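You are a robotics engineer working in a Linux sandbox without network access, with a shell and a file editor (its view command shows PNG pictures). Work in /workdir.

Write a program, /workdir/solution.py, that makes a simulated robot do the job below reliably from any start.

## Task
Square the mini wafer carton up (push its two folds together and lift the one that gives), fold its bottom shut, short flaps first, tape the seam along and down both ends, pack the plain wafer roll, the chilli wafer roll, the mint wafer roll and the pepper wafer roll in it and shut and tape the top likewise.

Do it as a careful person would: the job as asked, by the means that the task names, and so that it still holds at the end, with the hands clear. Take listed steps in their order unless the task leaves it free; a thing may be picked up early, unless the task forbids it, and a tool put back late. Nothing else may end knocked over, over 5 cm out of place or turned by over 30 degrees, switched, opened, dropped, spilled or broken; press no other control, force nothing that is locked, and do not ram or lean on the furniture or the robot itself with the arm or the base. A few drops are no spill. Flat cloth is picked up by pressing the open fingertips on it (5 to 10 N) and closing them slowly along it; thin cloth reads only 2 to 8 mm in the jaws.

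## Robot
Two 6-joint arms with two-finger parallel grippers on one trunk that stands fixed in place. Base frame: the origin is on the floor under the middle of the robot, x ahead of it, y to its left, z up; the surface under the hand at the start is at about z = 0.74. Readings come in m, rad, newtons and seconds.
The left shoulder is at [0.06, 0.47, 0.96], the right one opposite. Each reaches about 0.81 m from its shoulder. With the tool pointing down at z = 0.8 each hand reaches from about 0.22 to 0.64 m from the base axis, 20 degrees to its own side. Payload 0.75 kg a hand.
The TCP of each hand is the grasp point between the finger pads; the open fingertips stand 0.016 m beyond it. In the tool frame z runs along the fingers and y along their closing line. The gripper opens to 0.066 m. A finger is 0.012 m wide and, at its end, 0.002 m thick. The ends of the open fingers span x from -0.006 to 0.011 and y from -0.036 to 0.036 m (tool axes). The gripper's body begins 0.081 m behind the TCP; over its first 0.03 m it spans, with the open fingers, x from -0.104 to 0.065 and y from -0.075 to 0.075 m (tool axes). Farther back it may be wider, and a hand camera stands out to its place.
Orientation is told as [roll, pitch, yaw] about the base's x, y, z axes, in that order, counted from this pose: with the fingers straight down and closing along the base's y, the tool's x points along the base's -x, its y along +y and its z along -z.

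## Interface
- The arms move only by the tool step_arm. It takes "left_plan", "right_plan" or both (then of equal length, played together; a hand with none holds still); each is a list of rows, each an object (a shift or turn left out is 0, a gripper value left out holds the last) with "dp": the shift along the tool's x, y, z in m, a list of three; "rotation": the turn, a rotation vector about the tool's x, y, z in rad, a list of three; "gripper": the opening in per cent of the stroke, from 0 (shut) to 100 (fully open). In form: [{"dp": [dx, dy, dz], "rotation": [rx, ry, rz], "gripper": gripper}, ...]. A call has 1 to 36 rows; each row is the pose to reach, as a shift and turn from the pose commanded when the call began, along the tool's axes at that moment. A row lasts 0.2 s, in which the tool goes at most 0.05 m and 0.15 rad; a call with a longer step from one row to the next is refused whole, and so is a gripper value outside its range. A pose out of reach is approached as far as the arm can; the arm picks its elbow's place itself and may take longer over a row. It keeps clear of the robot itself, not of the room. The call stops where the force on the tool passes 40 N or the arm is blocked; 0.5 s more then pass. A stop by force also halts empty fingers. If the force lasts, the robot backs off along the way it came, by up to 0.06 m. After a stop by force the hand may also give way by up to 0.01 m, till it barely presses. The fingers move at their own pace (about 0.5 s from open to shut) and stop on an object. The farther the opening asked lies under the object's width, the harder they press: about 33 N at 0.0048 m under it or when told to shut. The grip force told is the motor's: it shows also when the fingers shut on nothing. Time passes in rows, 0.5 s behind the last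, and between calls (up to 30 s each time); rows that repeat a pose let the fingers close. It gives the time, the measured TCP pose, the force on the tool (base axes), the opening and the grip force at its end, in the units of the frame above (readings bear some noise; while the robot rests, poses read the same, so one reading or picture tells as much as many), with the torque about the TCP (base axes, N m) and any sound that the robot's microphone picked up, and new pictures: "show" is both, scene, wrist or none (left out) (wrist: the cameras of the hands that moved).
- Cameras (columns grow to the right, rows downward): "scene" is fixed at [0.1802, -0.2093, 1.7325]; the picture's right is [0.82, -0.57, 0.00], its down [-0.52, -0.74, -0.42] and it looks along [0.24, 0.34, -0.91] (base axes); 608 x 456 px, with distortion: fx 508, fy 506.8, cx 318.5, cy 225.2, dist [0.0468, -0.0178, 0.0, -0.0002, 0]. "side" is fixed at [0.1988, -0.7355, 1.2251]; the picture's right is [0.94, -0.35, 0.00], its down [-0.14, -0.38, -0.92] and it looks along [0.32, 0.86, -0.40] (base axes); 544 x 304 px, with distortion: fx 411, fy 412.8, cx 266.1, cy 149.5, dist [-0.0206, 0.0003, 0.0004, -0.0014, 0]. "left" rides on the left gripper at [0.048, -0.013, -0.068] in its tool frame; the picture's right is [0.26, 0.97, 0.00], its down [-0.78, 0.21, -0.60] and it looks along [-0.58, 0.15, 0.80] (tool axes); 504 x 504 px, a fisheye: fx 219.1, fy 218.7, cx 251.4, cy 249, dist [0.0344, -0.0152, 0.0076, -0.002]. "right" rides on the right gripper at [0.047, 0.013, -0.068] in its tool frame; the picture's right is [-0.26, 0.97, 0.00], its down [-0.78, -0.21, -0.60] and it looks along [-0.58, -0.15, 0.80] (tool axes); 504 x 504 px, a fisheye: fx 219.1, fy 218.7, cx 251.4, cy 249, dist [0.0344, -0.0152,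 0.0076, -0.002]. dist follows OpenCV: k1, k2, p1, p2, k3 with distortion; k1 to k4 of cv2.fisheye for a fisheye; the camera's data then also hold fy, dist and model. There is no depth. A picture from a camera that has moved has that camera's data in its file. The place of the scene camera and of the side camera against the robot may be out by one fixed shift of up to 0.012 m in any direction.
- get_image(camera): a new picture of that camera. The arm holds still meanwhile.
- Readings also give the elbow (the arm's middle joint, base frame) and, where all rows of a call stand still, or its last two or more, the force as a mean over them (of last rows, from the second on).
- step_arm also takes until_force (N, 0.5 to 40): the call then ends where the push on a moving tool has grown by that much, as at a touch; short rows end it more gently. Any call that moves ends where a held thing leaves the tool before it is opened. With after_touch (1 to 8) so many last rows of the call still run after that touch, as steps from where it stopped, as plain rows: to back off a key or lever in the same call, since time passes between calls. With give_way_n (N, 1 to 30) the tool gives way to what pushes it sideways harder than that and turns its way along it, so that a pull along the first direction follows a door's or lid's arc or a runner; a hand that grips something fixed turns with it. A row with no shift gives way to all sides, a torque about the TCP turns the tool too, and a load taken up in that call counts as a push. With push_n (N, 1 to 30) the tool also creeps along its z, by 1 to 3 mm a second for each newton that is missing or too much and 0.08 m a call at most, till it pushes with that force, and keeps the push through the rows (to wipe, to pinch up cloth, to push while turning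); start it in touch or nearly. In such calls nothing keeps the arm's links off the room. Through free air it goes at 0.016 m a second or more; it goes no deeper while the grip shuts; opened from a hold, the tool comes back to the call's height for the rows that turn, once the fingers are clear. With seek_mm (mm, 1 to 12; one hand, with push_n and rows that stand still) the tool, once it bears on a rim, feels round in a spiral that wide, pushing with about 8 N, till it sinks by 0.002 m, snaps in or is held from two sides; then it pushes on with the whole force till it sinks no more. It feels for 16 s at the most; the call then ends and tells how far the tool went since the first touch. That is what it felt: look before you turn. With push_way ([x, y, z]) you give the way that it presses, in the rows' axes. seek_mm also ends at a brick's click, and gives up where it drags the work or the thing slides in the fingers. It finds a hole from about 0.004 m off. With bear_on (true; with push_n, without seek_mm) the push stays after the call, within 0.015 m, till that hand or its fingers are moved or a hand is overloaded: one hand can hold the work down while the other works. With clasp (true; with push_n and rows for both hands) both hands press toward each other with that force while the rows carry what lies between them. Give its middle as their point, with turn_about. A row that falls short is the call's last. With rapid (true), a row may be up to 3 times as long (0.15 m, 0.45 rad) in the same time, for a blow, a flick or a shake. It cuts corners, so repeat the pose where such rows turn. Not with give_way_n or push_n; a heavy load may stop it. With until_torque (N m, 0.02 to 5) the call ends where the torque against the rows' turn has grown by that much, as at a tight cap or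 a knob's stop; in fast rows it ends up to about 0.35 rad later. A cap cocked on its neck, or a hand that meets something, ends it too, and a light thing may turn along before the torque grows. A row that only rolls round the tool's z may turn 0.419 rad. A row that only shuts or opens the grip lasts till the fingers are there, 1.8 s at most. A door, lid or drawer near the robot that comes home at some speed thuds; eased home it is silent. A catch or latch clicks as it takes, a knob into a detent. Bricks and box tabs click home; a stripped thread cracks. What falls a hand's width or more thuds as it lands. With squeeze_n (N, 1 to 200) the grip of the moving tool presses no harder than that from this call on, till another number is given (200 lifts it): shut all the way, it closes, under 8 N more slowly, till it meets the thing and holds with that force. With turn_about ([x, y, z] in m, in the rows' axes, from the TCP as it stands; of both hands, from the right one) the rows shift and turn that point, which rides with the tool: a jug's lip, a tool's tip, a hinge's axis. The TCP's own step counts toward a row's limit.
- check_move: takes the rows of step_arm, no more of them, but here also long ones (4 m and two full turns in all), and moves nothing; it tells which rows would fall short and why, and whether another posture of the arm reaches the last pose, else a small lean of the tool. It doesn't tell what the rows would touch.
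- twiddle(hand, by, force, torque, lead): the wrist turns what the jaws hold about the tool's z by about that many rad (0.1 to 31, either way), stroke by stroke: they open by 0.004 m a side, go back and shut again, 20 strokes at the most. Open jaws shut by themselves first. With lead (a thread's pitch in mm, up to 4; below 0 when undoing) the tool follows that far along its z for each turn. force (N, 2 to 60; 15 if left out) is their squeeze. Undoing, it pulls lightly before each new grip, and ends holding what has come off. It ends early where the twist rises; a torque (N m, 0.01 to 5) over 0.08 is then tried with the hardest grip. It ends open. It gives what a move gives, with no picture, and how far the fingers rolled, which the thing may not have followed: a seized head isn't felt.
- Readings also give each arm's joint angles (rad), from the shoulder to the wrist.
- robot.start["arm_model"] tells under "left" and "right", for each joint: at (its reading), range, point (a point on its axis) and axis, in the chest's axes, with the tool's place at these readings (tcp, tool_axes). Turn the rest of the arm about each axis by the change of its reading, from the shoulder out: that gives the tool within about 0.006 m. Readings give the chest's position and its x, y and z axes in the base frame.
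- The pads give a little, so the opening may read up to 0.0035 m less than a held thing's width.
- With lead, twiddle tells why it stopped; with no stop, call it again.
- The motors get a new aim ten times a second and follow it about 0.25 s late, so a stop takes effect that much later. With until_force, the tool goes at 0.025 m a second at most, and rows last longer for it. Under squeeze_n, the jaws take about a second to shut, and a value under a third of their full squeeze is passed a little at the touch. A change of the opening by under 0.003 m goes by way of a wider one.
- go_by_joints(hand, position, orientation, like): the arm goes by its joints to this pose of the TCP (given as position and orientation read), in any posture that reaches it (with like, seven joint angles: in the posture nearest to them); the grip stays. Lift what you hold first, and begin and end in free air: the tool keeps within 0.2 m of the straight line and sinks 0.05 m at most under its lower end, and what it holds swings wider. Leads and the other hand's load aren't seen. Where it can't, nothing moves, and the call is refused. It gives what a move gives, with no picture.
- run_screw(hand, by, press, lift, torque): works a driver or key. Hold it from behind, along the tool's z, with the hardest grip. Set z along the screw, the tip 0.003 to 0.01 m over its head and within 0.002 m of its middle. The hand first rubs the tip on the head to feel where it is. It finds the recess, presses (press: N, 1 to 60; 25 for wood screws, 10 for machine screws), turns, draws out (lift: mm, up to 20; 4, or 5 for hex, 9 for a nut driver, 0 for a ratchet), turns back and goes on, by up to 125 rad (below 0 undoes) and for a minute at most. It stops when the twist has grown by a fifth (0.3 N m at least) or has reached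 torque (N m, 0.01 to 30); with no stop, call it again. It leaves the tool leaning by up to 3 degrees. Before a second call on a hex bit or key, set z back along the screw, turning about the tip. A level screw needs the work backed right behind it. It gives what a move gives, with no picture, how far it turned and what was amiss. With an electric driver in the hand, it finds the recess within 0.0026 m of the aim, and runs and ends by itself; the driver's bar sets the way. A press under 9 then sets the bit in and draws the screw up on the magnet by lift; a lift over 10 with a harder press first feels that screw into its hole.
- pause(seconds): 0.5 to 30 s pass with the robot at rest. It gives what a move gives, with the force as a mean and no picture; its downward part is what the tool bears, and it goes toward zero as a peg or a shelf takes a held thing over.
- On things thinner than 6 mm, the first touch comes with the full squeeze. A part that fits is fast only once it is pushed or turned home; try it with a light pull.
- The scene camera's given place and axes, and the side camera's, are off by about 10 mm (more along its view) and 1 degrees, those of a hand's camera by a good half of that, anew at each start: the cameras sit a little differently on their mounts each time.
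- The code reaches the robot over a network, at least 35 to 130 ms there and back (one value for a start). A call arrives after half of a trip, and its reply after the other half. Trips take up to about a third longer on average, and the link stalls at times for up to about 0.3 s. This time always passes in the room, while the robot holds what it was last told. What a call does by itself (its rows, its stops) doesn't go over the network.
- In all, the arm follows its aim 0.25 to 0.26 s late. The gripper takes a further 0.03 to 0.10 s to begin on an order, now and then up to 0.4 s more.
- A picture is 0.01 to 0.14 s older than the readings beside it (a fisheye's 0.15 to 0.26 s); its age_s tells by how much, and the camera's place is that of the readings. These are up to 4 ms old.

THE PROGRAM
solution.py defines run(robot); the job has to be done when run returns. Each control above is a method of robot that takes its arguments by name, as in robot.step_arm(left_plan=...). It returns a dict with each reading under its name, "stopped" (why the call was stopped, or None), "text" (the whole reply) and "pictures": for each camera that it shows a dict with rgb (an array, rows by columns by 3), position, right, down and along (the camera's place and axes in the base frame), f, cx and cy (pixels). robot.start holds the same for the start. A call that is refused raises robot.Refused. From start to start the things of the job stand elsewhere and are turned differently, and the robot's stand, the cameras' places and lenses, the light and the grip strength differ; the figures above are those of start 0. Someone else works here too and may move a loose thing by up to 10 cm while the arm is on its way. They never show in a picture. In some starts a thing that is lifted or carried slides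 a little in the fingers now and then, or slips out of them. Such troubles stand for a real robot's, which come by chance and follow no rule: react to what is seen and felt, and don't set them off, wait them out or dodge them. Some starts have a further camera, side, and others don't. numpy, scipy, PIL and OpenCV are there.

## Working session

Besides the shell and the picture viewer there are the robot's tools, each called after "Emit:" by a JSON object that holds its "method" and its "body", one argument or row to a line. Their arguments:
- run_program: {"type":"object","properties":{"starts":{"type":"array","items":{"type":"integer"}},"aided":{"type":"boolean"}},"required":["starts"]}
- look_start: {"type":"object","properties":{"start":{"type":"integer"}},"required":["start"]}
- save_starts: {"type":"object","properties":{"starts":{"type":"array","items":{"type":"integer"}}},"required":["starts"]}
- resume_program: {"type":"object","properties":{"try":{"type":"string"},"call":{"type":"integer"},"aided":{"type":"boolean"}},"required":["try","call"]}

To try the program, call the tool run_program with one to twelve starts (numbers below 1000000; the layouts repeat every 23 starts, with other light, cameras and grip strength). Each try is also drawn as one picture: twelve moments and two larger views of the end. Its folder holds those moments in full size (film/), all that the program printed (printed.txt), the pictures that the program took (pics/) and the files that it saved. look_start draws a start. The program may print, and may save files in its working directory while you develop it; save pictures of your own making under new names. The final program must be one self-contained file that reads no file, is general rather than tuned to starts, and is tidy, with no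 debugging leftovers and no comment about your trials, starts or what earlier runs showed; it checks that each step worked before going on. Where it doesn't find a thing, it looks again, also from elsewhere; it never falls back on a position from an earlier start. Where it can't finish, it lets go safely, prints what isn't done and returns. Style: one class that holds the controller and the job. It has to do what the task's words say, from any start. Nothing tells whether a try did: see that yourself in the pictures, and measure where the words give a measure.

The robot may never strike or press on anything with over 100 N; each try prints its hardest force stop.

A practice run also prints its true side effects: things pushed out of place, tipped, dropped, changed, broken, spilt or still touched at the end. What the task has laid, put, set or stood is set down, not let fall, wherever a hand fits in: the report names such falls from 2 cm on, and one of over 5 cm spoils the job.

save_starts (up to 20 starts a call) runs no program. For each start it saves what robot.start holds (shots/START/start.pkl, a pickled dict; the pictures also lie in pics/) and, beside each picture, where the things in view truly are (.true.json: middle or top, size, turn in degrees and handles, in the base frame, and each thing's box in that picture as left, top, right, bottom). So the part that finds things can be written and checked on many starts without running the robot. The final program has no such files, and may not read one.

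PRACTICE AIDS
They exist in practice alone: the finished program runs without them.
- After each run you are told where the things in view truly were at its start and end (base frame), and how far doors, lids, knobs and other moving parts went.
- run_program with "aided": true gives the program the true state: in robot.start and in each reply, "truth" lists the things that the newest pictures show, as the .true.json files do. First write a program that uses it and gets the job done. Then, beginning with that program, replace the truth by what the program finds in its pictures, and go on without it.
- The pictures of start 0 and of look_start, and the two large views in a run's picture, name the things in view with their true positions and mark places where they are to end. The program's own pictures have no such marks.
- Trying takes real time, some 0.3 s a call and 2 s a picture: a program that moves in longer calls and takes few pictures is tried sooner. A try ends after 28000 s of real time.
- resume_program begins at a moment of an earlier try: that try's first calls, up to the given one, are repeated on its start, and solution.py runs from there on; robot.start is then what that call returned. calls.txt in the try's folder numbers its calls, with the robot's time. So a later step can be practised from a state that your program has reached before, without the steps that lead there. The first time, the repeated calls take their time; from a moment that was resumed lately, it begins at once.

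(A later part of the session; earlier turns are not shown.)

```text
Trouble while trying to tape the top: the tape gun is nowhere to be seen.
Trouble while trying to tape the top: the tape gun is nowhere to be seen.
Not done: tape the top.

start 165: the program ran to its end; ended at 952 s after 543 calls; force stops 0; side effects: none; picture: runs/115_start165/film.png
truly, at the start (base frame, m): mini wafer carton middle [0.409, 0.062, 0.742], turned -86.0 degrees; plain wafer roll middle [0.289, 0.249, 0.765], turned -86.0 degrees; mini wafer carton inside top [0.374, 0.06, 0.816], turned -86.0 degrees; chilli wafer roll middle [0.374, 0.285, 0.765], turned -81.0 degrees; mint wafer roll middle [0.456, 0.307, 0.765], turned -95.0 degrees; pepper wafer roll middle [0.575, 0.256, 0.765], turned -118.0 degrees; mini wafer carton front bottom flap middle [0.331, 0.057, 0.742], turned to 0.0 degrees (shut 90.0, open 0.0); mini wafer carton back bottom flap middle [0.341, -0.088, 0.751], turned to 0.0 degrees (shut 90.0, open 0.0); mini wafer carton left bottom flap middle [0.332, 0.105, 0.748], turned to 0.0 degrees (shut 90.0, open 0.0); mini wafer carton back wall middle [0.418, -0.083, 0.751], turned to 178.0 degrees (shut 90.0, open 0.0); mini wafer carton left wall middle [0.406, 0.109, 0.748], turned to 2.0 degrees (shut 90.0, open 0.0); mini wafer carton front top flap middle [0.486, 0.067, 0.742], turned to 0.0 degrees (shut 90.0, open 0.0); mini wafer carton back top flap middle [0.496, -0.078, 0.751], turned to 0.0 degrees (shut 90.0, open 0.0); mini wafer carton left top flap middle [0.479, 0.114, 0.748], turned to 0.0 degrees (shut 90.0, open 0.0); red tape gun middle [0.434, -0.376, 0.769], turned 10.0 degrees
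truly, at the end (base frame, m): mini wafer carton middle [0.333, -0.029, 0.854], turned -28.0 degrees; plain wafer roll middle [0.289, 0.249, 0.765], turned -86.0 degrees; mini wafer carton inside top [0.368, 0.036, 0.889], turned -28.0 degrees; chilli wafer roll middle [0.374, 0.285, 0.765], turned -81.0 degrees; mint wafer roll middle [0.456, 0.307, 0.765], turned -95.0 degrees; pepper wafer roll middle [0.575, 0.256, 0.765], turned -118.0 degrees; red tape gun middle [0.289, -0.454, 0.769], turned -53.0 degrees; mini wafer carton left bottom flap middle [0.293, 0.076, 0.893], turned to 87.0 degrees (shut 90.0, open 0.0); mini wafer carton back bottom flap middle [0.389, 0.077, 0.917], turned to 51.9 degrees (shut 90.0, open 0.0); mini wafer carton left wall middle [0.26, 0.093, 0.854], turned to 89.9 degrees (shut 90.0, open 0.0); mini wafer carton back wall middle [0.403, 0.102, 0.854], turned to 90.1 degrees (shut 90.0, open 0.0); mini wafer carton left top flap middle [0.26, 0.093, 0.78], turned to 0.0 degrees (shut 90.0, open 0.0); mini wafer carton back top flap middle [0.402, 0.102, 0.776], turned to 0.2 degrees (shut 90.0, open 0.0); mini wafer carton front bottom flap middle [0.347, -0.003, 0.917], turned to 52.0 degrees (shut 90.0, open 0.0)
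truly, parts that move: mini wafer carton front bottom flap turns from 90 (shut) to 0 (open) degrees: 0 at the start, 0 to 90.3 on the way, 52 at the end; mini wafer carton back bottom flap turns from 90 (shut) to 0 (open) degrees: 0 at the start, 0 to 90.3 on the way, 51.9 at the end; mini wafer carton left bottom flap turns from 90 (shut) to 0 (open) degrees: 0 at the start, 0 to 106.8 on the way, 87 at the end; mini wafer carton back wall turns from 90 (shut) to 0 (open) degrees: 178 at the start, 45 to 178 on the way, 90.1 at the end; mini wafer carton left wall turns from 90 (shut) to 0 (open) degrees: 2 at the start, 2 to 135 on the way, 89.9 at the end; mini wafer carton front top flap turns from 90 (shut) to 0 (open) degrees: 0 at the start, -1 to 4.2 on the way, 1.1 at the end; mini wafer carton back top flap turns from 90 (shut) to 0 (open) degrees: 0 at the start, -2.7 to 2.5 on the way, 0.2 at the end; mini wafer carton left top flap turns from 90 (shut) to 0 (open) degrees: 0 at the start, 0 to 0 on the way, 0 at the end
#172 take_gun |r 417,-405,849 e=0,0,0 F=1,-1,1 g=0/1  STOP stopped in row 11 (right hand): the held thing left the tool; the comm
Trouble while trying to tape the bottom: stopped in row 11 (right hand): the held thing left the tool; the commanded pose is now the measured one.
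#197 take_gun |r 459,-426,989 e=0,0,0 F=1,0,-2 g=0/24  STOP stopped in row 6 (right hand): the held thing left the tool; the comma
Trouble while trying to tape the bottom: stopped in row 6 (right hand): the held thing left the tool; the commanded pose is now the measured one.
Trouble while trying to tape the bottom: the tape gun is nowhere to be seen.
Trouble while trying to tape the bottom: the handle is not between the fingers.
Trouble while trying to tape the bottom: the handle is not between the fingers.
Trouble while trying to tape the bottom: the handle is not between the fingers.
Trouble while trying to tape the bottom: the handle is not between the fingers.
Trouble while trying to tape the bottom: the handle is not between the fingers.
Trouble while trying to tape the bottom: the handle is not between the fingers.
Trouble while trying to tape the bottom: the handle is not between the fingers.
Trouble while trying to tape the bottom: the handle is not between the fingers.
Trouble while trying to tape the bottom: the handle is not between the fingers.
Trouble while trying to tape the bottom: the handle is not between the fingers.
Trouble while trying to tape the bottom: the handle is not between the fingers.
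Trouble while trying to tape the bottom: the handle is not between the fingers.
Not done: tape the bottom, turn the carton over, pack the plain roll, pack the chilli roll, pack the mint roll, pack the pepper roll, fold the short top flaps, fold the long top flaps, tape the top.

start 166: the program ran to its end; ended at 936 s after 433 calls; force stops 0; side effects: none; picture: runs/115_start166/film.png
truly, at the start (base frame, m): mini wafer carton middle [0.28, 0.056, 0.742], turned -79.0 degrees; plain wafer roll middle [0.25, 0.296, 0.765], turned -82.0 degrees; mini wafer carton inside top [0.246, 0.049, 0.816], turned -79.0 degrees; chilli wafer roll middle [0.336, 0.269, 0.765], turned -85.0 degrees; mint wafer roll middle [0.425, 0.275, 0.765], turned -80.0 degrees; pepper wafer roll middle [0.524, 0.305, 0.765], turned -82.0 degrees; mini wafer carton left wall middle [0.27, 0.102, 0.748], turned to 2.0 degrees (shut 90.0, open 0.0); mini wafer carton front top flap middle [0.356, 0.071, 0.742], turned to 0.0 degrees (shut 90.0, open 0.0); mini wafer carton left top flap middle [0.343, 0.117, 0.748], turned to 0.0 degrees (shut 90.0, open 0.0); mini wafer carton front bottom flap middle [0.204, 0.04, 0.742], turned to 0.0 degrees (shut 90.0, open 0.0); mini wafer carton left bottom flap middle [0.198, 0.088, 0.748], turned to 0.0 degrees (shut 90.0, open 0.0); mini wafer carton back wall middle [0.308, -0.087, 0.751], turned to 178.0 degrees (shut 90.0, open 0.0); mini wafer carton back top flap middle [0.385, -0.071, 0.751], turned to 0.0 degrees (shut 90.0, open 0.0); mini wafer carton back bottom flap middle [0.232, -0.102, 0.751], turned to 0.0 degrees (shut 90.0, open 0.0); mini wafer carton right wall middle [0.318, -0.133, 0.744], turned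 to 2.0 degrees (shut 90.0, open 0.0); mini wafer carton right top flap middle [0.39, -0.119, 0.744], turned to -0.0 degrees (shut 90.0, open 0.0)
truly, at the end (base frame, m): mini wafer carton middle [0.449, -0.031, 0.782], turned -88.0 degrees; plain wafer roll middle [0.37, 0.059, 0.772], turned -179.0 degrees; mini wafer carton inside top [0.375, -0.034, 0.748], turned -88.0 degrees; chilli wafer roll middle [0.383, -0.129, 0.772], turned -177.0 degrees; mint wafer roll middle [0.376, -0.004, 0.769], turned -176.0 degrees; pepper wafer roll middle [0.378, -0.065, 0.769], turned -177.0 degrees; red tape gun middle [0.394, -0.377, 0.769], turned 4.0 degrees; mini wafer carton right wall middle [0.38, -0.156, 0.782], turned to 89.9 degrees (shut 90.0, open 0.0); mini wafer carton right top flap middle [0.379, -0.119, 0.819], turned to 89.9 degrees (shut 90.0, open 0.0); mini wafer carton right bottom flap middle [0.379, -0.119, 0.745], turned to 89.7 degrees (shut 90.0, open 0.0); mini wafer carton left wall middle [0.37, 0.088, 0.782], turned to 89.9 degrees (shut 90.0, open 0.0); mini wafer carton back top flap middle [0.338, -0.036, 0.823], turned to 90.0 degrees (shut 90.0, open 0.0); mini wafer carton left top flap middle [0.371, 0.051, 0.819], turned to 89.9 degrees (shut 90.0, open 0.0)
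truly, parts that move: mini wafer carton left wall turns from 90 (shut) to 0 (open) degrees: 2 at the start, 2 to 135 on the way, 89.9 at the end; mini wafer carton front top flap turns from 90 (shut) to 0 (open) degrees: 0 at the start, -1.6 to 90.3 on the way, 90.2 at the end; mini wafer carton left top flap turns from 90 (shut) to 0 (open) degrees: 0 at the start, 0 to 106.9 on the way, 89.9 at the end; mini wafer carton front bottom flap turns from 90 (shut) to 0 (open) degrees: 0 at the start, -1.4 to 90.3 on the way, 90 at the end; mini wafer carton left bottom flap turns from 90 (shut) to 0 (open) degrees: 0 at the start, 0 to 107.1 on the way, 89.7 at the end; mini wafer carton back wall turns from 90 (shut) to 0 (open) degrees: 178 at the start, 45 to 178 on the way, 90.1 at the end; mini wafer carton back top flap turns from 90 (shut) to 0 (open) degrees: 0 at the start, -2.4 to 90.3 on the way, 90 at the end; mini wafer carton back bottom flap turns from 90 (shut) to 0 (open) degrees: 0 at the start, -1.5 to 90.3 on the way, 90 at the end
#97 shut_flaps |r 410,-128,909 e=0,0,0 F=2,0,5 g=36/2  STOP stopped in row 15 (right hand): the held thing left the tool; the comm
Trouble while trying to fold the long bottom flaps: stopped in row 15 (right hand): the held thing left the tool; the commanded pose is now the measured one.
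The carton is packed and taped.

start 167: the program ran to its end; ended at 929 s after 629 calls; force stops 0; side effects: none; picture: runs/115_start167/film.png
truly, at the start (base frame, m): mini wafer carton middle [0.478, 0.049, 0.742], turned -107.0 degrees; plain wafer roll middle [0.341, 0.245, 0.765], turned -95.0 degrees; mini wafer carton inside top [0.445, 0.059, 0.816], turned -107.0 degrees; chilli wafer roll middle [0.451, 0.276, 0.765], turned -87.0 degrees; mint wafer roll middle [0.522, 0.27, 0.765], turned -89.0 degrees; pepper wafer roll middle [0.626, 0.236, 0.765], turned -108.0 degrees; mini wafer carton back bottom flap middle [0.361, -0.066, 0.751], turned to 0.0 degrees (shut 90.0, open 0.0); mini wafer carton back wall middle [0.435, -0.089, 0.751], turned to 178.0 degrees (shut 90.0, open 0.0); mini wafer carton right bottom flap middle [0.351, -0.113, 0.744], turned to -0.0 degrees (shut 90.0, open 0.0); mini wafer carton front bottom flap middle [0.404, 0.072, 0.742], turned to 0.0 degrees (shut 90.0, open 0.0); mini wafer carton right wall middle [0.421, -0.135, 0.744], turned to 2.0 degrees (shut 90.0, open 0.0); mini wafer carton left bottom flap middle [0.422, 0.116, 0.748], turned to 0.0 degrees (shut 90.0, open 0.0); mini wafer carton back top flap middle [0.509, -0.112, 0.751], turned to 0.0 degrees (shut 90.0, open 0.0); mini wafer carton left wall middle [0.492, 0.095, 0.748], turned to 2.0 degrees (shut 90.0, open 0.0); mini wafer carton right top flap middle [0.491, -0.157, 0.744], turned to -0.0 degrees (shut 90.0, open 0.0); mini wafer carton front top flap middle [0.552, 0.026, 0.742], turned to 0.0 degrees (shut 90.0, open 0.0)
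truly, at the end (base frame, m): mini wafer carton middle [0.333, -0.028, 0.854], turned -29.0 degrees; plain wafer roll middle [0.341, 0.245, 0.765], turned -95.0 degrees; mini wafer carton inside top [0.369, 0.037, 0.889], turned -29.0 degrees; chilli wafer roll middle [0.451, 0.276, 0.765], turned -87.0 degrees; mint wafer roll middle [0.522, 0.27, 0.765], turned -89.0 degrees; pepper wafer roll middle [0.626, 0.236, 0.765], turned -108.0 degrees; mini wafer carton left bottom flap middle [0.295, 0.078, 0.891], turned to 89.9 degrees (shut 90.0, open 0.0); mini wafer carton left wall middle [0.263, 0.096, 0.854], turned to 89.9 degrees (shut 90.0, open 0.0); mini wafer carton back wall middle [0.405, 0.102, 0.854], turned to 90.1 degrees (shut 90.0, open 0.0); mini wafer carton back bottom flap middle [0.387, 0.07, 0.894], turned to 90.2 degrees (shut 90.0, open 0.0); mini wafer carton left top flap middle [0.263, 0.096, 0.78], turned to 0.0 degrees (shut 90.0, open 0.0); mini wafer carton back top flap middle [0.405, 0.102, 0.776], turned to -0.1 degrees (shut 90.0, open 0.0); mini wafer carton front bottom flap middle [0.351, 0.004, 0.895], turned to 90.1 degrees (shut 90.0, open 0.0)
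truly, parts that move: mini wafer carton back bottom flap turns from 90 (shut) to 0 (open) degrees: 0 at the start, -1.5 to 90.3 on the way, 90.2 at the end; mini wafer carton back wall turns from 90 (shut) to 0 (open) degrees: 178 at the start, 45 to 178 on the way, 90.1 at the end; mini wafer carton right bottom flap turns from 90 (shut) to 0 (open) degrees: -0 at the start, -0 to 106.1 on the way, 89.9 at the end; mini wafer carton front bottom flap turns from 90 (shut) to 0 (open) degrees: 0 at the start, -1.5 to 90.3 on the way, 90.1 at the end; mini wafer carton right wall turns from 90 (shut) to 0 (open) degrees: 2 at the start, 2 to 135 on the way, 89.9 at the end; mini wafer carton left bottom flap turns from 90 (shut) to 0 (open) degrees: 0 at the start, 0 to 106.8 on the way, 89.9 at the end; mini wafer carton back top flap turns from 90 (shut) to 0 (open) degrees: 0 at the start, -1.6 to 3.4 on the way, -0.1 at the end; mini wafer carton left wall turns from 90 (shut) to 0 (open) degrees: 2 at the start, 2 to 135 on the way, 89.9 at the end
#166 travel |r 527,-365,997 e=0,0,0 F=0,-0,-0 g=0/25 heard: thud STOP stopped in row 17 (right hand): the held thing left the tool; the comm
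Trouble while trying to tape the bottom: stopped in row 17 (right hand): the held thing left the tool; the commanded pose is now the measured one.
Trouble while trying to tape the bottom: the right arm does not reach [ 0.591 -0.671  1.081].
Trouble while trying to tape the bottom: the right arm does not reach [ 0.591 -0.671  1.081].
Trouble while trying to tape the bottom: the right arm does not reach [ 0.591 -0.671  1.081].
Trouble while trying to tape the bottom: the right arm does not reach [ 0.591 -0.671  1.081].
Trouble while trying to tape the bottom: the right arm does not reach [ 0.591 -0.671  1.081].
Trouble while trying to tape the bottom: the right arm does not reach [ 0.591 -0.671  1.081].
Trouble while trying to tape the bottom: the right arm does not reach [ 0.591 -0.671  1.081].
Trouble while trying to tape the bottom: the right arm does not reach [ 0.591 -0.671  1.081].
Trouble while trying to tape the bottom: the right arm does not reach [ 0.591 -0.671  1.081].
Trouble while trying to tape the bottom: the right arm does not reach [ 0.591 -0.671  1.081].
Trouble while trying to tape the bottom: the right arm does not reach [ 0.591 -0.671  1.081].
Trouble while trying to tape the bottom: the right arm does not reach [ 0.591 -0.671  1.081].
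Trouble while trying to tape the bottom: the right arm does not reach [ 0.591 -0.671  1.081].
Trouble while trying to tape the bottom: the right arm does not reach [ 0.591 -0.671  1.081].
Trouble while trying to tape the bottom: the right arm does not reach [ 0.591 -0.671  1.081].
Not done: tape the bottom, turn the carton over, pack the plain roll, pack the chilli roll, pack the mint roll, pack the pepper roll, fold the short top flaps, fold the long top flaps, tape the top.

start 170: the program ran to its end; ended at 1202 s after 574 calls; force stops 0; side effects: none; picture: runs/115_start170/film.png
truly, at the start (base frame, m): mini wafer carton middle [0.365, 0.032, 0.742], turned -90.0 degrees; plain wafer roll middle [0.25, 0.27, 0.765], turned -88.0 degrees; mini wafer carton inside top [0.33, 0.032, 0.816], turned -90.0 degrees; chilli wafer roll middle [0.336, 0.262, 0.765], turned -93.0 degrees; mint wafer roll middle [0.422, 0.27, 0.765], turned -89.0 degrees; pepper wafer roll middle [0.508, 0.262, 0.765], turned -92.0 degrees; mini wafer carton front bottom flap middle [0.287, 0.032, 0.742], turned to 0.0 degrees (shut 90.0, open 0.0); mini wafer carton left bottom flap middle [0.291, 0.08, 0.748], turned to 0.0 degrees (shut 90.0, open 0.0); mini wafer carton left wall middle [0.365, 0.08, 0.748], turned to 2.0 degrees (shut 90.0, open 0.0); mini wafer carton back bottom flap middle [0.287, -0.112, 0.751], turned to 0.0 degrees (shut 90.0, open 0.0); mini wafer carton back wall middle [0.365, -0.112, 0.751], turned to 178.0 degrees (shut 90.0, open 0.0); mini wafer carton left top flap middle [0.439, 0.08, 0.748], turned to 0.0 degrees (shut 90.0, open 0.0); mini wafer carton front top flap middle [0.443, 0.032, 0.742], turned to 0.0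 degrees (shut 90.0, open 0.0); mini wafer carton back top flap middle [0.443, -0.112, 0.751], turned to 0.0 degrees (shut 90.0, open 0.0); red tape gun middle [0.384, -0.376, 0.769], turned 10.0 degrees
truly, at the end (base frame, m): mini wafer carton middle [0.458, -0.038, 0.782], turned -89.0 degrees; plain wafer roll middle [0.382, 0.049, 0.772], turned -175.0 degrees; mini wafer carton inside top [0.384, -0.039, 0.748], turned -89.0 degrees; chilli wafer roll middle [0.39, -0.135, 0.772], turned -177.0 degrees; mint wafer roll middle [0.382, -0.009, 0.769], turned -177.0 degrees; pepper wafer roll middle [0.384, -0.072, 0.769], turned -177.0 degrees; red tape gun middle [0.401, -0.383, 0.769], turned 5.0 degrees; mini wafer carton right wall middle [0.386, -0.163, 0.782], turned to 88.2 degrees (shut 90.0, open 0.0); mini wafer carton right top flap middle [0.384, -0.126, 0.819], turned to 89.9 degrees (shut 90.0, open 0.0); mini wafer carton left wall middle [0.382, 0.081, 0.782], turned to 88.2 degrees (shut 90.0, open 0.0); mini wafer carton back top flap middle [0.347, -0.044, 0.823], turned to 89.9 degrees (shut 90.0, open 0.0); mini wafer carton left top flap middle [0.384, 0.044, 0.819], turned to 89.9 degrees (shut 90.0, open 0.0)
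truly, parts that move: mini wafer carton front bottom flap turns from 90 (shut) to 0 (open) degrees: 0 at the start, 0 to 90.3 on the way, 90 at the end; mini wafer carton left bottom flap turns from 90 (shut) to 0 (open) degrees: 0 at the start, 0 to 107 on the way, 89.7 at the end; mini wafer carton left wall turns from 90 (shut) to 0 (open) degrees: 2 at the start, 2 to 135 on the way, 88.2 at the end; mini wafer carton back bottom flap turns from 90 (shut) to 0 (open) degrees: 0 at the start, 0 to 90.3 on the way, 90 at the end; mini wafer carton back wall turns from 90 (shut) to 0 (open) degrees: 178 at the start, 45 to 178 on the way, 91.8 at the end; mini wafer carton left top flap turns from 90 (shut) to 0 (open) degrees: 0 at the start, 0 to 106.9 on the way, 89.9 at the end; mini wafer carton front top flap turns from 90 (shut) to 0 (open) degrees: 0 at the start, -1.5 to 90.3 on the way, 90.3 at the end; mini wafer carton back top flap turns from 90 (shut) to 0 (open) degrees: 0 at the start, -2.4 to 90.3 on the way, 89.9 at the end
The carton is packed and taped.

start 175: the program ran to its end; ended at 897 s after 405 calls; force stops 0; side effects: none; picture: runs/115_start175/film.png
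truly, at the start (base frame, m): mini wafer carton middle [0.365, 0.032, 0.742], turned -90.0 degrees; plain wafer roll middle [0.25, 0.27, 0.765], turned -88.0 degrees; mini wafer carton inside top [0.33, 0.032, 0.816], turned -90.0 degrees; chilli wafer roll middle [0.336, 0.262, 0.765], turned -93.0 degrees; mint wafer roll middle [0.422, 0.27, 0.765], turned -89.0 degrees; pepper wafer roll middle [0.508, 0.262, 0.765], turned -92.0 degrees; mini wafer carton back wall middle [0.365, -0.112, 0.751], turned to 178.0 degrees (shut 90.0, open 0.0); mini wafer carton back bottom flap middle [0.287, -0.112, 0.751], turned to 0.0 degrees (shut 90.0, open 0.0); mini wafer carton front bottom flap middle [0.287, 0.032, 0.742], turned to 0.0 degrees (shut 90.0, open 0.0); mini wafer carton left wall middle [0.365, 0.08, 0.748], turned to 2.0 degrees (shut 90.0, open 0.0); mini wafer carton back top flap middle [0.443, -0.112, 0.751], turned to 0.0 degrees (shut 90.0, open 0.0); mini wafer carton left bottom flap middle [0.291, 0.08, 0.748], turned to 0.0 degrees (shut 90.0, open 0.0); mini wafer carton front top flap middle [0.443, 0.032, 0.742], turned to 0.0 degrees (shut 90.0, open 0.0); mini wafer carton left top flap middle [0.439, 0.08, 0.748], turned to 0.0 degrees (shut 90.0, open 0.0); mini wafer carton right wall middle [0.365, -0.16, 0.744], turned to 2.0 degrees (shut 90.0, open 0.0); mini wafer carton right bottom flap middle [0.291, -0.16, 0.744], turned to -0.0 degrees (shut 90.0, open 0.0)
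truly, at the end (base frame, m): mini wafer carton middle [0.45, -0.036, 0.782], turned -87.0 degrees; plain wafer roll middle [0.372, 0.05, 0.772], turned -170.0 degrees; mini wafer carton inside top [0.376, -0.039, 0.748], turned -87.0 degrees; chilli wafer roll middle [0.385, -0.134, 0.772], turned -177.0 degrees; mint wafer roll middle [0.373, -0.005, 0.769], turned -176.0 degrees; pepper wafer roll middle [0.379, -0.069, 0.769], turned -174.0 degrees; red tape gun middle [0.389, -0.382, 0.769], turned 3.0 degrees; mini wafer carton right wall middle [0.381, -0.161, 0.782], turned to 89.9 degrees (shut 90.0, open 0.0); mini wafer carton right top flap middle [0.38, -0.124, 0.819], turned to 89.9 degrees (shut 90.0, open 0.0); mini wafer carton right bottom flap middle [0.38, -0.124, 0.745], turned to 89.7 degrees (shut 90.0, open 0.0); mini wafer carton left wall middle [0.37, 0.083, 0.782], turned to 89.9 degrees (shut 90.0, open 0.0); mini wafer carton back top flap middle [0.339, -0.041, 0.823], turned to 90.0 degrees (shut 90.0, open 0.0); mini wafer carton left top flap middle [0.372, 0.046, 0.819], turned to 89.9 degrees (shut 90.0, open 0.0)
truly, parts that move: mini wafer carton back wall turns from 90 (shut) to 0 (open) degrees: 178 at the start, 45 to 178 on the way, 90.1 at the end; mini wafer carton back bottom flap turns from 90 (shut) to 0 (open) degrees: 0 at the start, 0 to 90.3 on the way, 90 at the end; mini wafer carton front bottom flap turns from 90 (shut) to 0 (open) degrees: 0 at the start, 0 to 90.3 on the way, 90 at the end; mini wafer carton left wall turns from 90 (shut) to 0 (open) degrees: 2 at the start, 2 to 135 on the way, 89.9 at the end; mini wafer carton back top flap turns from 90 (shut) to 0 (open) degrees: 0 at the start, -1.5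 to 90.3 on the way, 90 at the end; mini wafer carton left bottom flap turns from 90 (shut) to 0 (open) degrees: 0 at the start, 0 to 106.9 on the way, 89.7 at the end; mini wafer carton front top flap turns from 90 (shut) to 0 (open) degrees: 0 at the start, -1 to 90.3 on the way, 90.3 at the end; mini wafer carton left top flap turns from 90 (shut) to 0 (open) degrees: 0 at the start, 0 to 106.5 on the way, 89.9 at the end
The carton is packed and taped.

start 180: the program ran to its end; ended at 883 s after 416 calls; force stops 0; side effects: none; picture: runs/115_start180/film.png
truly, at the start (base frame, m): mini wafer carton middle [0.365, 0.032, 0.742], turned -90.0 degrees; plain wafer roll middle [0.25, 0.27, 0.765], turned -88.0 degrees; mini wafer carton inside top [0.33, 0.032, 0.816], turned -90.0 degrees; chilli wafer roll middle [0.336, 0.262, 0.765], turned -93.0 degrees; mint wafer roll middle [0.422, 0.27, 0.765], turned -89.0 degrees; pepper wafer roll middle [0.508, 0.262, 0.765], turned -92.0 degrees; mini wafer carton left wall middle [0.365, 0.08, 0.748], turned to 2.0 degrees (shut 90.0, open 0.0); mini wafer carton front bottom flap middle [0.287, 0.032, 0.742], turned to 0.0 degrees (shut 90.0, open 0.0); mini wafer carton left bottom flap middle [0.291, 0.08, 0.748], turned to 0.0 degrees (shut 90.0, open 0.0); mini wafer carton back wall middle [0.365, -0.112, 0.751], turned to 178.0 degrees (shut 90.0, open 0.0); mini wafer carton front top flap middle [0.443, 0.032, 0.742], turned to 0.0 degrees (shut 90.0, open 0.0); mini wafer carton back bottom flap middle [0.287, -0.112, 0.751], turned to 0.0 degrees (shut 90.0, open 0.0); mini wafer carton left top flap middle [0.439, 0.08, 0.748], turned to 0.0 degrees (shut 90.0, open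 0.0); mini wafer carton back top flap middle [0.443, -0.112, 0.751], turned to 0.0 degrees (shut 90.0, open 0.0); mini wafer carton right wall middle [0.365, -0.16, 0.744], turned to 2.0 degrees (shut 90.0, open 0.0); mini wafer carton right bottom flap middle [0.291, -0.16, 0.744], turned to -0.0 degrees (shut 90.0, open 0.0)
truly, at the end (base frame, m): mini wafer carton middle [0.443, -0.035, 0.782], turned -88.0 degrees; plain wafer roll middle [0.364, 0.052, 0.772], turned -177.0 degrees; mini wafer carton inside top [0.369, -0.038, 0.748], turned -88.0 degrees; chilli wafer roll middle [0.381, -0.134, 0.772], turned -177.0 degrees; mint wafer roll middle [0.368, -0.009, 0.769], turned -176.0 degrees; pepper wafer roll middle [0.369, -0.069, 0.769], turned -176.0 degrees; red tape gun middle [0.393, -0.39, 0.769], turned -1.0 degrees; mini wafer carton right wall middle [0.372, -0.161, 0.782], turned to 88.4 degrees (shut 90.0, open 0.0); mini wafer carton right top flap middle [0.37, -0.124, 0.819], turned to 90.0 degrees (shut 90.0, open 0.0); mini wafer carton right bottom flap middle [0.37, -0.124, 0.745], turned to 89.7 degrees (shut 90.0, open 0.0); mini wafer carton left wall middle [0.365, 0.082, 0.782], turned to 88.4 degrees (shut 90.0, open 0.0); mini wafer carton left top flap middle [0.367, 0.046, 0.819], turned to 89.9 degrees (shut 90.0, open 0.0); mini wafer carton back top flap middle [0.331, -0.042, 0.823], turned to 90.0 degrees (shut 90.0, open 0.0)
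truly, parts that move: mini wafer carton left wall turns from 90 (shut) to 0 (open) degrees: 2 at the start, 2 to 135 on the way, 88.4 at the end; mini wafer carton front bottom flap turns from 90 (shut) to 0 (open) degrees: 0 at the start, 0 to 90.3 on the way, 90 at the end; mini wafer carton left bottom flap turns from 90 (shut) to 0 (open) degrees: 0 at the start, 0 to 107.2 on the way, 89.7 at the end; mini wafer carton back wall turns from 90 (shut) to 0 (open) degrees: 178 at the start, 45 to 178 on the way, 91.6 at the end; mini wafer carton front top flap turns from 90 (shut) to 0 (open) degrees: 0 at the start, -0.8 to 90.4 on the way, 90.3 at the end; mini wafer carton back bottom flap turns from 90 (shut) to 0 (open) degrees: 0 at the start, 0 to 90.4 on the way, 90 at the end; mini wafer carton left top flap turns from 90 (shut) to 0 (open) degrees: 0 at the start, 0 to 107.1 on the way, 89.9 at the end; mini wafer carton back top flap turns from 90 (shut) to 0 (open) degrees: 0 at the start, -1.6 to 90.3 on the way, 90 at the end
The carton is packed and taped.

start 184: the program ran to its end; ended at 906 s after 433 calls; force stops 0; side effects: none; picture: runs/115_start184/film.png
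truly, at the start (base frame, m): mini wafer carton middle [0.469, 0.064, 0.742], turned -104.0 degrees; plain wafer roll middle [0.23, 0.271, 0.765], turned -89.0 degrees; mini wafer carton inside top [0.435, 0.072, 0.816], turned -104.0 degrees; chilli wafer roll middle [0.305, 0.28, 0.765], turned -93.0 degrees; mint wafer roll middle [0.423, 0.352, 0.765], turned -86.0 degrees; pepper wafer roll middle [0.518, 0.318, 0.765], turned -118.0 degrees; mini wafer carton back bottom flap middle [0.358, -0.058, 0.751], turned to 0.0 degrees (shut 90.0, open 0.0); mini wafer carton front bottom flap middle [0.393, 0.083, 0.742], turned to 0.0 degrees (shut 90.0, open 0.0); mini wafer carton right bottom flap middle [0.35, -0.105, 0.744], turned to -0.0 degrees (shut 90.0, open 0.0); mini wafer carton left bottom flap middle [0.409, 0.128, 0.748], turned to 0.0 degrees (shut 90.0, open 0.0); mini wafer carton back wall middle [0.433, -0.077, 0.751], turned to 178.0 degrees (shut 90.0, open 0.0); mini wafer carton left wall middle [0.48, 0.11, 0.748], turned to 2.0 degrees (shut 90.0, open 0.0); mini wafer carton back top flap middle [0.508, -0.096, 0.751], turned to 0.0 degrees (shut 90.0, open 0.0); mini wafer carton front top flap middle [0.544, 0.044, 0.742], turned to 0.0 degrees (shut 90.0, open 0.0); mini wafer carton left top flap middle [0.552, 0.092, 0.748], turned to 0.0 degrees (shut 90.0, open 0.0); red tape gun middle [0.384, -0.326, 0.769], turned 10.0 degrees
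truly, at the end (base frame, m): mini wafer carton middle [0.46, -0.035, 0.782], turned -88.0 degrees; plain wafer roll middle [0.387, 0.054, 0.772], turned 5.0 degrees; mini wafer carton inside top [0.386, -0.038, 0.748], turned -88.0 degrees; chilli wafer roll middle [0.392, -0.133, 0.772], turned -177.0 degrees; mint wafer roll middle [0.385, -0.003, 0.769], turned -177.0 degrees; pepper wafer roll middle [0.387, -0.069, 0.769], turned -175.0 degrees; red tape gun middle [0.388, -0.328, 0.769], turned 10.0 degrees; mini wafer carton right wall middle [0.39, -0.16, 0.782], turned to 89.4 degrees (shut 90.0, open 0.0); mini wafer carton right top flap middle [0.388, -0.123, 0.819], turned to 89.9 degrees (shut 90.0, open 0.0); mini wafer carton right bottom flap middle [0.388, -0.123, 0.745], turned to 89.7 degrees (shut 90.0, open 0.0); mini wafer carton left wall middle [0.382, 0.083, 0.782], turned to 89.4 degrees (shut 90.0, open 0.0); mini wafer carton back top flap middle [0.349, -0.04, 0.823], turned to 90.0 degrees (shut 90.0, open 0.0); mini wafer carton left top flap middle [0.383, 0.046, 0.819], turned to 89.9 degrees (shut 90.0, open 0.0)
truly, parts that move: mini wafer carton back bottom flap turns from 90 (shut) to 0 (open) degrees: 0 at the start, -1.5 to 90.3 on the way, 90 at the end; mini wafer carton front bottom flap turns from 90 (shut) to 0 (open) degrees: 0 at the start, -1.4 to 90.3 on the way, 90 at the end; mini wafer carton right bottom flap turns from 90 (shut) to 0 (open) degrees: -0 at the start, -0 to 106.5 on the way, 89.7 at the end; mini wafer carton left bottom flap turns from 90 (shut) to 0 (open) degrees: 0 at the start, 0 to 107 on the way, 89.7 at the end; mini wafer carton back wall turns from 90 (shut) to 0 (open) degrees: 178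 at the start, 45 to 178 on the way, 90.6 at the end; mini wafer carton left wall turns from 90 (shut) to 0 (open) degrees: 2 at the start, 2 to 135 on the way, 89.4 at the end; mini wafer carton back top flap turns from 90 (shut) to 0 (open) degrees: 0 at the start, -2.6 to 90.3 on the way, 90 at the end; mini wafer carton front top flap turns from 90 (shut) to 0 (open) degrees: 0 at the start, -1.4 to 90.3 on the way, 90.3 at the end
#218 take_roll |l 220,301,766 e=0,0,0 F=-2,-0,6 g=65/0  STOP stopped in row 12 (left hand): the force on the tool changed by as muc
Trouble while trying to pack the plain roll: the hand does not get down round the plain roll.
The carton is packed and taped.
```

```bash
cd /workdir; for s in 161 162; do echo == $s; head -24 runs/115_start$s/notes.txt | cut -c1-170; grep -E "square_up|slide_flat" runs/115_start$s/moves.txt | head -44 | cut -c1-150; done
```

```text
== 161
#35 fit_gun 0.943 0.295 -0.362 10.776 0
#38 box 446,-8 yaw 76 roll 0 sh 2 fl 0,0,0,0 fit 1.00 || wall 2 bot 0/?/0/-0 top 0/0/0/-0 c=450,-6,746
== find the things #38 t=108
#41 approach 0.002 0.989
#48 box 355,-40 yaw 86 roll 0 sh 2 fl 0,0,0,0 fit 0.99,0.99 || wall 2 bot 0/?/0/0 top 0/0/0/-0 c=360,-39,746
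#51 approach 0.001 0.970
#57 spread 0.016
#69 box 356,-34 yaw 86 roll 0 sh 3 fl 0,0,0,0 fit 0.48,0.99,0.99 || wall 2 bot ?/0/0/0 top ?/0/0/-0 c=362,-32,746 yaw -95 tilt 0
#72 approach 0.002 0.978
#78 spread 0.010
#90 box 360,24 yaw 83 roll 0 sh 17 fl 0,0,0,0 fit 1.00,1.00,0.74 || wall 17 bot 0/0/0/0 top 0/0/0/-0 c=366,25,764
#93 approach 0.002 0.963
#112 box 369,74 yaw 81 roll 0 sh 8 fl 0,0,0,0 fit 0.70,0.56,0.70,0.70 || wall 21 bot 0/0/0/0 top 0/0/0/0 c=370,74,780 yaw -99 tilt 13
#115 approach 0.036 0.577
#124 box 369,74 yaw 81 roll 0 sh 8 fl 0,0,0,0 fit 0.72,0.71,0.61,0.70 || wall 21 bot 0/0/0/0 top 0/0/0/0 c=370,74,780 yaw -99 tilt 13
#139 box 369,74 yaw 81 roll 0 sh 8 fl 0,0,0,0 fit 0.71,0.70,0.56,0.63 || wall 21 bot 0/0/0/0 top 0/0/0/0 c=370,74,780 yaw -99 tilt 13
#154 box 369,74 yaw 81 roll 0 sh 8 fl 0,0,0,0 fit 0.72,0.72,0.62,0.70 || wall 21 bot 0/0/0/0 top 0/0/0/0 c=370,74,780 yaw -99 tilt 13
#169 box 369,74 yaw 81 roll 0 sh 8 fl 0,0,0,0 fit 0.71,0.71,0.62,0.69 || wall 21 bot 0/0/0/0 top 0/0/0/0 c=370,74,780 yaw -99 tilt 13
#184 box 369,74 yaw 81 roll 0 sh 8 fl 0,0,0,0 fit 0.71,0.71,0.56,0.66 || wall 21 bot 0/0/0/0 top 0/0/0/0 c=370,74,780 yaw -99 tilt 13
#199 box 369,74 yaw 81 roll 0 sh 8 fl 0,0,0,0 fit 0.70,0.70,0.59,0.65 || wall 21 bot 0/0/0/0 top 0/0/0/0 c=370,74,780 yaw -99 tilt 13
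#214 box 369,74 yaw 81 roll 0 sh 8 fl 0,0,0,0 fit 0.72,0.71,0.60,0.65 || wall 21 bot 0/0/0/0 top 0/0/0/0 c=370,74,780 yaw -99 tilt 13
== square the carton up #214 t=476
#42 slide_flat |l 477,118,751 e=-1,0,2 F=-2,3,6 g=0/20 |r 412,-134,751 e=-1,0,2 F=-3,-2,11 g=0/20 
#43 slide_flat |l 477,119,749 e=-1,1,0 F=2,1,15 g=0/20 |r 412,-134,751 e=-1,0,2 F=-0,-2,21 g=0/21 
#44 slide_flat |l 364,90,750 e=3,4,1 F=5,-2,4 g=0/20 |r 341,-174,752 e=2,-0,3 F=5,3,5 g=0/20 
#45 slide_flat |l 361,84,829 e=-1,-1,0 F=0,-1,-2 g=0/20 |r 338,-173,830 e=-1,1,1 F=0,-1,-3 g=0/20 
#52 square_up |l 369,166,760 e=-1,3,-2 F=1,0,1 g=2/0 |r 339,-246,761 e=-1,-4,-0 F=0,-0,1 g=2/0 
#53 square_up |l 368,168,742 e=-2,5,-0 F=-10,11,20 g=3/0 |r 337,-246,748 e=-3,-3,-1 F=-1,-1,2 g=2/0 
#54 square_up |r 342,-225,749 e=1,-0,-0 F=-3,-2,2 g=2/0 
#55 square_up |l 369,167,741 e=-1,4,-1 F=-7,11,10 g=1/0 |r 344,-217,752 e=3,8,3 F=-3,-8,1 g=3/3 
#56 square_up |r 343,-208,784 e=2,13,7 F=-1,-0,-2 g=2/0 
#57 square_up |r 342,-195,820 e=-0,10,5 F=-0,-1,-3 g=2/0 
#58 square_up |r 344,-124,877 e=-4,8,-1 F=-3,-4,-0 g=18/0 
#59 square_up |r 337,-132,856 e=-10,0,-22 F=0,1,1 g=18/0 
#60 square_up |l 374,214,852 e=0,1,-1 F=0,-0,-3 g=2/0 
#61 square_up |r 339,-84,849 e=-12,-10,-34 F=-3,-3,-0 g=18/0 
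#62 square_up |r 348,-39,854 e=-7,-5,-20 F=-3,-4,-0 g=18/0 
#63 square_up |r 349,-29,847 e=-7,-6,-22 F=-3,-3,0 g=18/0 
#65 square_up |r 349,-108,881 e=-1,-1,-2 F=3,4,-1 g=18/0 
#66 square_up |r 347,-168,944 e=2,-0,0 F=3,3,0 g=18/0 
#73 square_up |l 370,169,762 e=-2,0,1 F=0,-1,2 g=3/0 |r 340,-237,762 e=-0,-0,0 F=0,0,1 g=4/0 
#74 square_up |l 367,171,742 e=-4,2,-0 F=-8,11,18 g=3/1 |r 341,-238,751 e=-0,-1,-0 F=-1,0,1 g=4/0 
#75 square_up |r 344,-219,750 e=1,1,-1 F=-1,-2,1 g=4/0 
#76 square_up |l 369,171,741 e=-3,2,-1 F=-6,13,12 g=2/0 |r 344,-212,752 e=2,7,1 F=-2,-9,1 g=5/4 
#77 square_up |r 345,-209,782 e=2,7,3 F=-1,-7,-2 g=5/3 
#78 square_up |r 345,-195,818 e=1,5,2 F=-1,-6,-1 g=4/4 
#79 square_up |r 349,-121,881 e=-0,6,3 F=-2,-6,6 g=18/0 
#80 square_up |r 348,-128,876 e=-1,-1,-2 F=-2,-12,25 g=19/2 
#81 square_up |l 377,219,853 e=2,0,1 F=1,-1,-3 g=3/0 
#82 square_up |r 341,-79,851 e=-12,-11,-33 F=-3,-3,0 g=18/0 
#83 square_up |r 349,-35,854 e=-7,-7,-20 F=-3,-4,0 g=18/0 
#84 square_up |r 351,-24,847 e=-7,-7,-22 F=-3,-4,0 g=18/0 
#86 square_up |r 350,-104,883 e=-1,-1,-1 F=3,4,-2 g=18/0 
#87 square_up |r 344,-164,943 e=-2,-2,-1 F=2,3,0 g=18/0 
#94 square_up |l 383,225,762 e=-0,2,1 F=-0,0,2 g=3/0 |r 339,-169,799 e=1,-1,0 F=1,1,1 g=18/0 
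#95 square_up |l 382,225,742 e=-2,2,-1 F=-4,5,11 g=3/0 |r 339,-169,783 e=1,-1,-0 F=1,1,2 g=18/0 
#96 square_up |r 341,-150,785 e=1,-1,1 F=-3,-3,0 g=18/0 
#97 square_up |l 382,225,741 e=-1,2,-1 F=-6,8,11 g=3/0 |r 341,-147,785 e=1,3,1 F=-2,-3,1 g=19/1 
#98 square_up |r 350,-52,886 e=-1,7,3 F=-2,-6,3 g=19/1 
#99 square_up |r 350,-58,883 e=-1,1,-1 F=-1,-9,30 g=18/0 
#100 square_up |l 390,272,852 e=1,-0,-0 F=0,-0,-3 g=3/0 
#101 square_up |r 346,-14,847 e=-11,-13,-42 F=-3,-4,-1 g=18/0 
#102 square_up |r 356,30,853 e=-5,-8,-27 F=-3,-6,1 g=18/0 
#103 square_up |r 357,44,848 e=-6,-7,-27 F=-3,-5,-0 g=18/0 
#105 square_up |r 354,-35,888 e=0,-1,-1 F=3,4,-1 g=18/0 
#106 square_up |r 345,-95,946 e=-1,-1,-3 F=3,3,-1 g=18/0 
== 162
#35 fit_gun 0.903 0.346 -0.360 10.388 0
#38 box 432,-41 yaw 92 roll 0 sh 2 fl 0,0,0,0 fit 0.99 || wall 2 bot ?/?/0/-0 top 0/0/0/-0 c=435,-40,746 yaw -88 tilt 0
== find the things #38 t=105
#41 approach 0.002 0.975
#48 box 369,-42 yaw 90 roll 0 sh 2 fl 0,0,0,0 fit 0.99,0.99 || wall 2 bot 0/?/0/-0 top 0/0/0/-0 c=372,-43,746
#51 approach 0.001 0.950
#57 spread 0.022
#69 box 371,-37 yaw 89 roll 0 sh 2 fl 0,0,0,0 fit 0.55,0.99,0.99 || wall 2 bot ?/0/0/-0 top ?/0/0/-0 c=374,-38,746 yaw -91 tilt 0
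#72 approach 0.001 0.984
#78 spread 0.010
#90 box 368,15 yaw 86 roll 0 sh 18 fl 0,0,0,0 fit 0.68,0.99,0.73 || wall 17 bot 0/0/0/0 top 0/0/0/-0 c=372,16,766
#93 approach 0.002 0.946
#109 box 367,80 yaw 84 roll 0 sh 24 fl 0,0,0,0 fit 0.98,0.98,0.98 || wall 24 bot ?/0/0/0 top 0/0/0/-0 c=370,80,774 yaw -96 tilt 0
#112 approach 0.001 0.955
#125 box 367,79 yaw 84 roll 0 sh 22 fl 0,0,0,0 fit 0.57,0.97,0.97 || wall 21 bot 0/0/0/0 top 0/0/0/-0 c=370,78,770
#128 approach 0.002 0.969
#140 box 366,73 yaw 84 roll 0 sh 11 fl 0,0,0,0 fit 0.54,0.98,0.98 || wall 11 bot 0/0/0/0 top 0/0/0/-0 c=370,73,757
#143 approach 0.002 0.984
#155 box 366,71 yaw 84 roll 0 sh 2 fl 0,0,0,0 fit 0.57,0.98,0.98 || wall 2 bot 0/0/0/0 top 0/0/-0/0 c=370,71,746
#158 approach 0.002 1.000
#165 box 367,-73 yaw 94 roll 0 sh 2 fl 0,0,0,0 fit 0.97,0.96 || wall 2 bot ?/?/0/0 top 0/0/-0/0 c=370,-73,746 yaw -85 tilt 0
#168 approach 0.001 0.956
#174 spread 0.013
#186 box 361,-1 yaw 94 roll 0 sh 91 fl 0,0,0,0 fit 0.95,0.95,0.51 || wall 91 bot ?/0/0/0 top 0/0/-0/0 c=364,-1,816 yaw -86 tilt 0
#42 slide_flat |l 426,89,749 e=-2,-0,0 F=-1,1,5 g=0/24 |r 437,-170,751 e=0,1,2 F=-1,-2,6 g=0/24 
#43 slide_flat |l 426,89,749 e=-2,0,-0 F=0,-0,14 g=0/24 |r 436,-170,750 e=-0,0,1 F=3,0,12 g=0/24 
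#44 slide_flat |l 366,88,749 e=1,2,0 F=4,-3,3 g=0/24 |r 367,-174,751 e=2,0,2 F=5,2,4 g=0/25 
#45 slide_flat |l 365,85,830 e=0,-1,1 F=-0,1,-3 g=0/25 |r 366,-174,829 e=1,0,0 F=0,0,-3 g=0/24 
#52 square_up |l 369,164,760 e=-0,2,-2 F=2,-0,2 g=4/0 |r 369,-246,761 e=0,-0,-1 F=0,2,2 g=3/0 
#53 square_up |l 367,165,742 e=-3,3,-1 F=-7,7,17 g=4/0 |r 367,-246,748 e=-1,-1,-1 F=-2,-1,2 g=3/0 
#54 square_up |r 369,-227,749 e=1,1,0 F=-2,-2,2 g=3/0 
#55 square_up |l 367,166,741 e=-2,4,-2 F=-8,12,11 g=3/0 |r 369,-220,751 e=1,7,2 F=-2,-9,1 g=4/4 
#56 square_up |r 366,-210,783 e=-2,14,6 F=-1,-0,-2 g=2/0 
#57 square_up |r 366,-197,819 e=-3,11,4 F=-1,-0,-2 g=2/0 
#58 square_up |r 363,-126,877 e=-6,8,-1 F=-3,-2,0 g=19/0 
#59 square_up |r 355,-136,855 e=-13,-0,-23 F=-1,-1,1 g=19/0 
#60 square_up |l 369,213,852 e=-1,1,-1 F=2,-2,-1 g=4/0 
#61 square_up |r 356,-87,850 e=-12,-11,-34 F=-3,-3,1 g=19/0 
#62 square_up |r 361,-42,853 e=-8,-6,-21 F=-3,-4,-1 g=19/0 
#63 square_up |r 360,-31,846 e=-8,-6,-23 F=-3,-4,0 g=19/0 
#65 square_up |r 368,-110,884 e=-0,0,-0 F=3,4,-1 g=19/0 
#66 square_up |r 368,-170,943 e=-1,-0,-1 F=4,4,-0 g=19/0 
#73 square_up |l 371,165,760 e=-1,-1,-2 F=0,-0,0 g=4/0 |r 370,-243,762 e=1,-2,0 F=2,0,0 g=3/0 
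#74 square_up |l 370,167,742 e=-2,1,-1 F=-5,7,15 g=4/1 |r 368,-243,750 e=-0,-2,-1 F=-2,0,3 g=3/0 
#75 square_up |r 370,-223,751 e=2,-0,0 F=-2,-2,2 g=3/0 
#76 square_up |l 371,168,742 e=-2,2,-1 F=-6,12,10 g=2/0 |r 369,-217,752 e=0,6,1 F=-2,-10,1 g=4/4 
#77 square_up |r 370,-212,783 e=2,7,4 F=1,-8,-1 g=4/4 
#78 square_up |r 369,-199,819 e=0,5,3 F=-1,-8,-0 g=4/4 
#79 square_up |r 367,-123,881 e=-3,7,3 F=-2,-7,5 g=18/1 
#80 square_up |r 367,-131,877 e=-2,-0,-1 F=-1,-12,27 g=19/1 
#81 square_up |l 373,218,851 e=-0,2,-1 F=1,-2,-1 g=4/0 
#82 square_up |r 356,-81,850 e=-13,-10,-34 F=-3,-3,0 g=19/0 
#83 square_up |r 362,-39,852 e=-8,-7,-22 F=-2,-4,1 g=19/0 
#84 square_up |r 362,-27,847 e=-8,-7,-22 F=-3,-4,-0 g=19/0 
#86 square_up |r 369,-106,883 e=-1,0,-1 F=4,3,-1 g=19/0 
#87 square_up |r 369,-166,944 e=-0,0,0 F=2,3,-0 g=19/0 
#94 square_up |l 384,215,761 e=0,1,-0 F=1,-1,2 g=4/0 |r 352,-177,803 e=-1,-1,0 F=-0,-1,2 g=18/0 
#95 square_up |l 383,215,741 e=-0,1,-2 F=-2,1,14 g=3/0 |r 353,-177,787 e=0,-0,0 F=0,0,1 g=18/0 
#96 square_up |r 355,-158,787 e=1,0,0 F=-3,-2,0 g=18/1 
#97 square_up |l 383,215,742 e=-0,1,-1 F=-3,7,9 g=3/0 |r 354,-157,787 e=-0,1,0 F=-3,-6,2 g=19/2 
#98 square_up |r 360,-62,886 e=-1,6,2 F=-2,-9,5 g=19/1 
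#99 square_up |r 359,-65,884 e=-2,3,0 F=-0,-9,29 g=18/0 
#100 square_up |l 388,264,854 e=1,-0,1 F=-1,-1,-3 g=4/0 
#101 square_up |r 353,-21,848 e=-12,-12,-41 F=-3,-4,1 g=18/0 
#102 square_up |r 363,23,854 e=-6,-7,-26 F=-3,-5,0 g=18/0 
#103 square_up |r 363,35,848 e=-6,-7,-26 F=-3,-5,-0 g=18/0 
#105 square_up |r 362,-43,889 e=-1,1,-0 F=3,4,-1 g=18/0 
#106 square_up |r 358,-103,948 e=-0,1,-1 F=4,3,-1 g=18/0 
```

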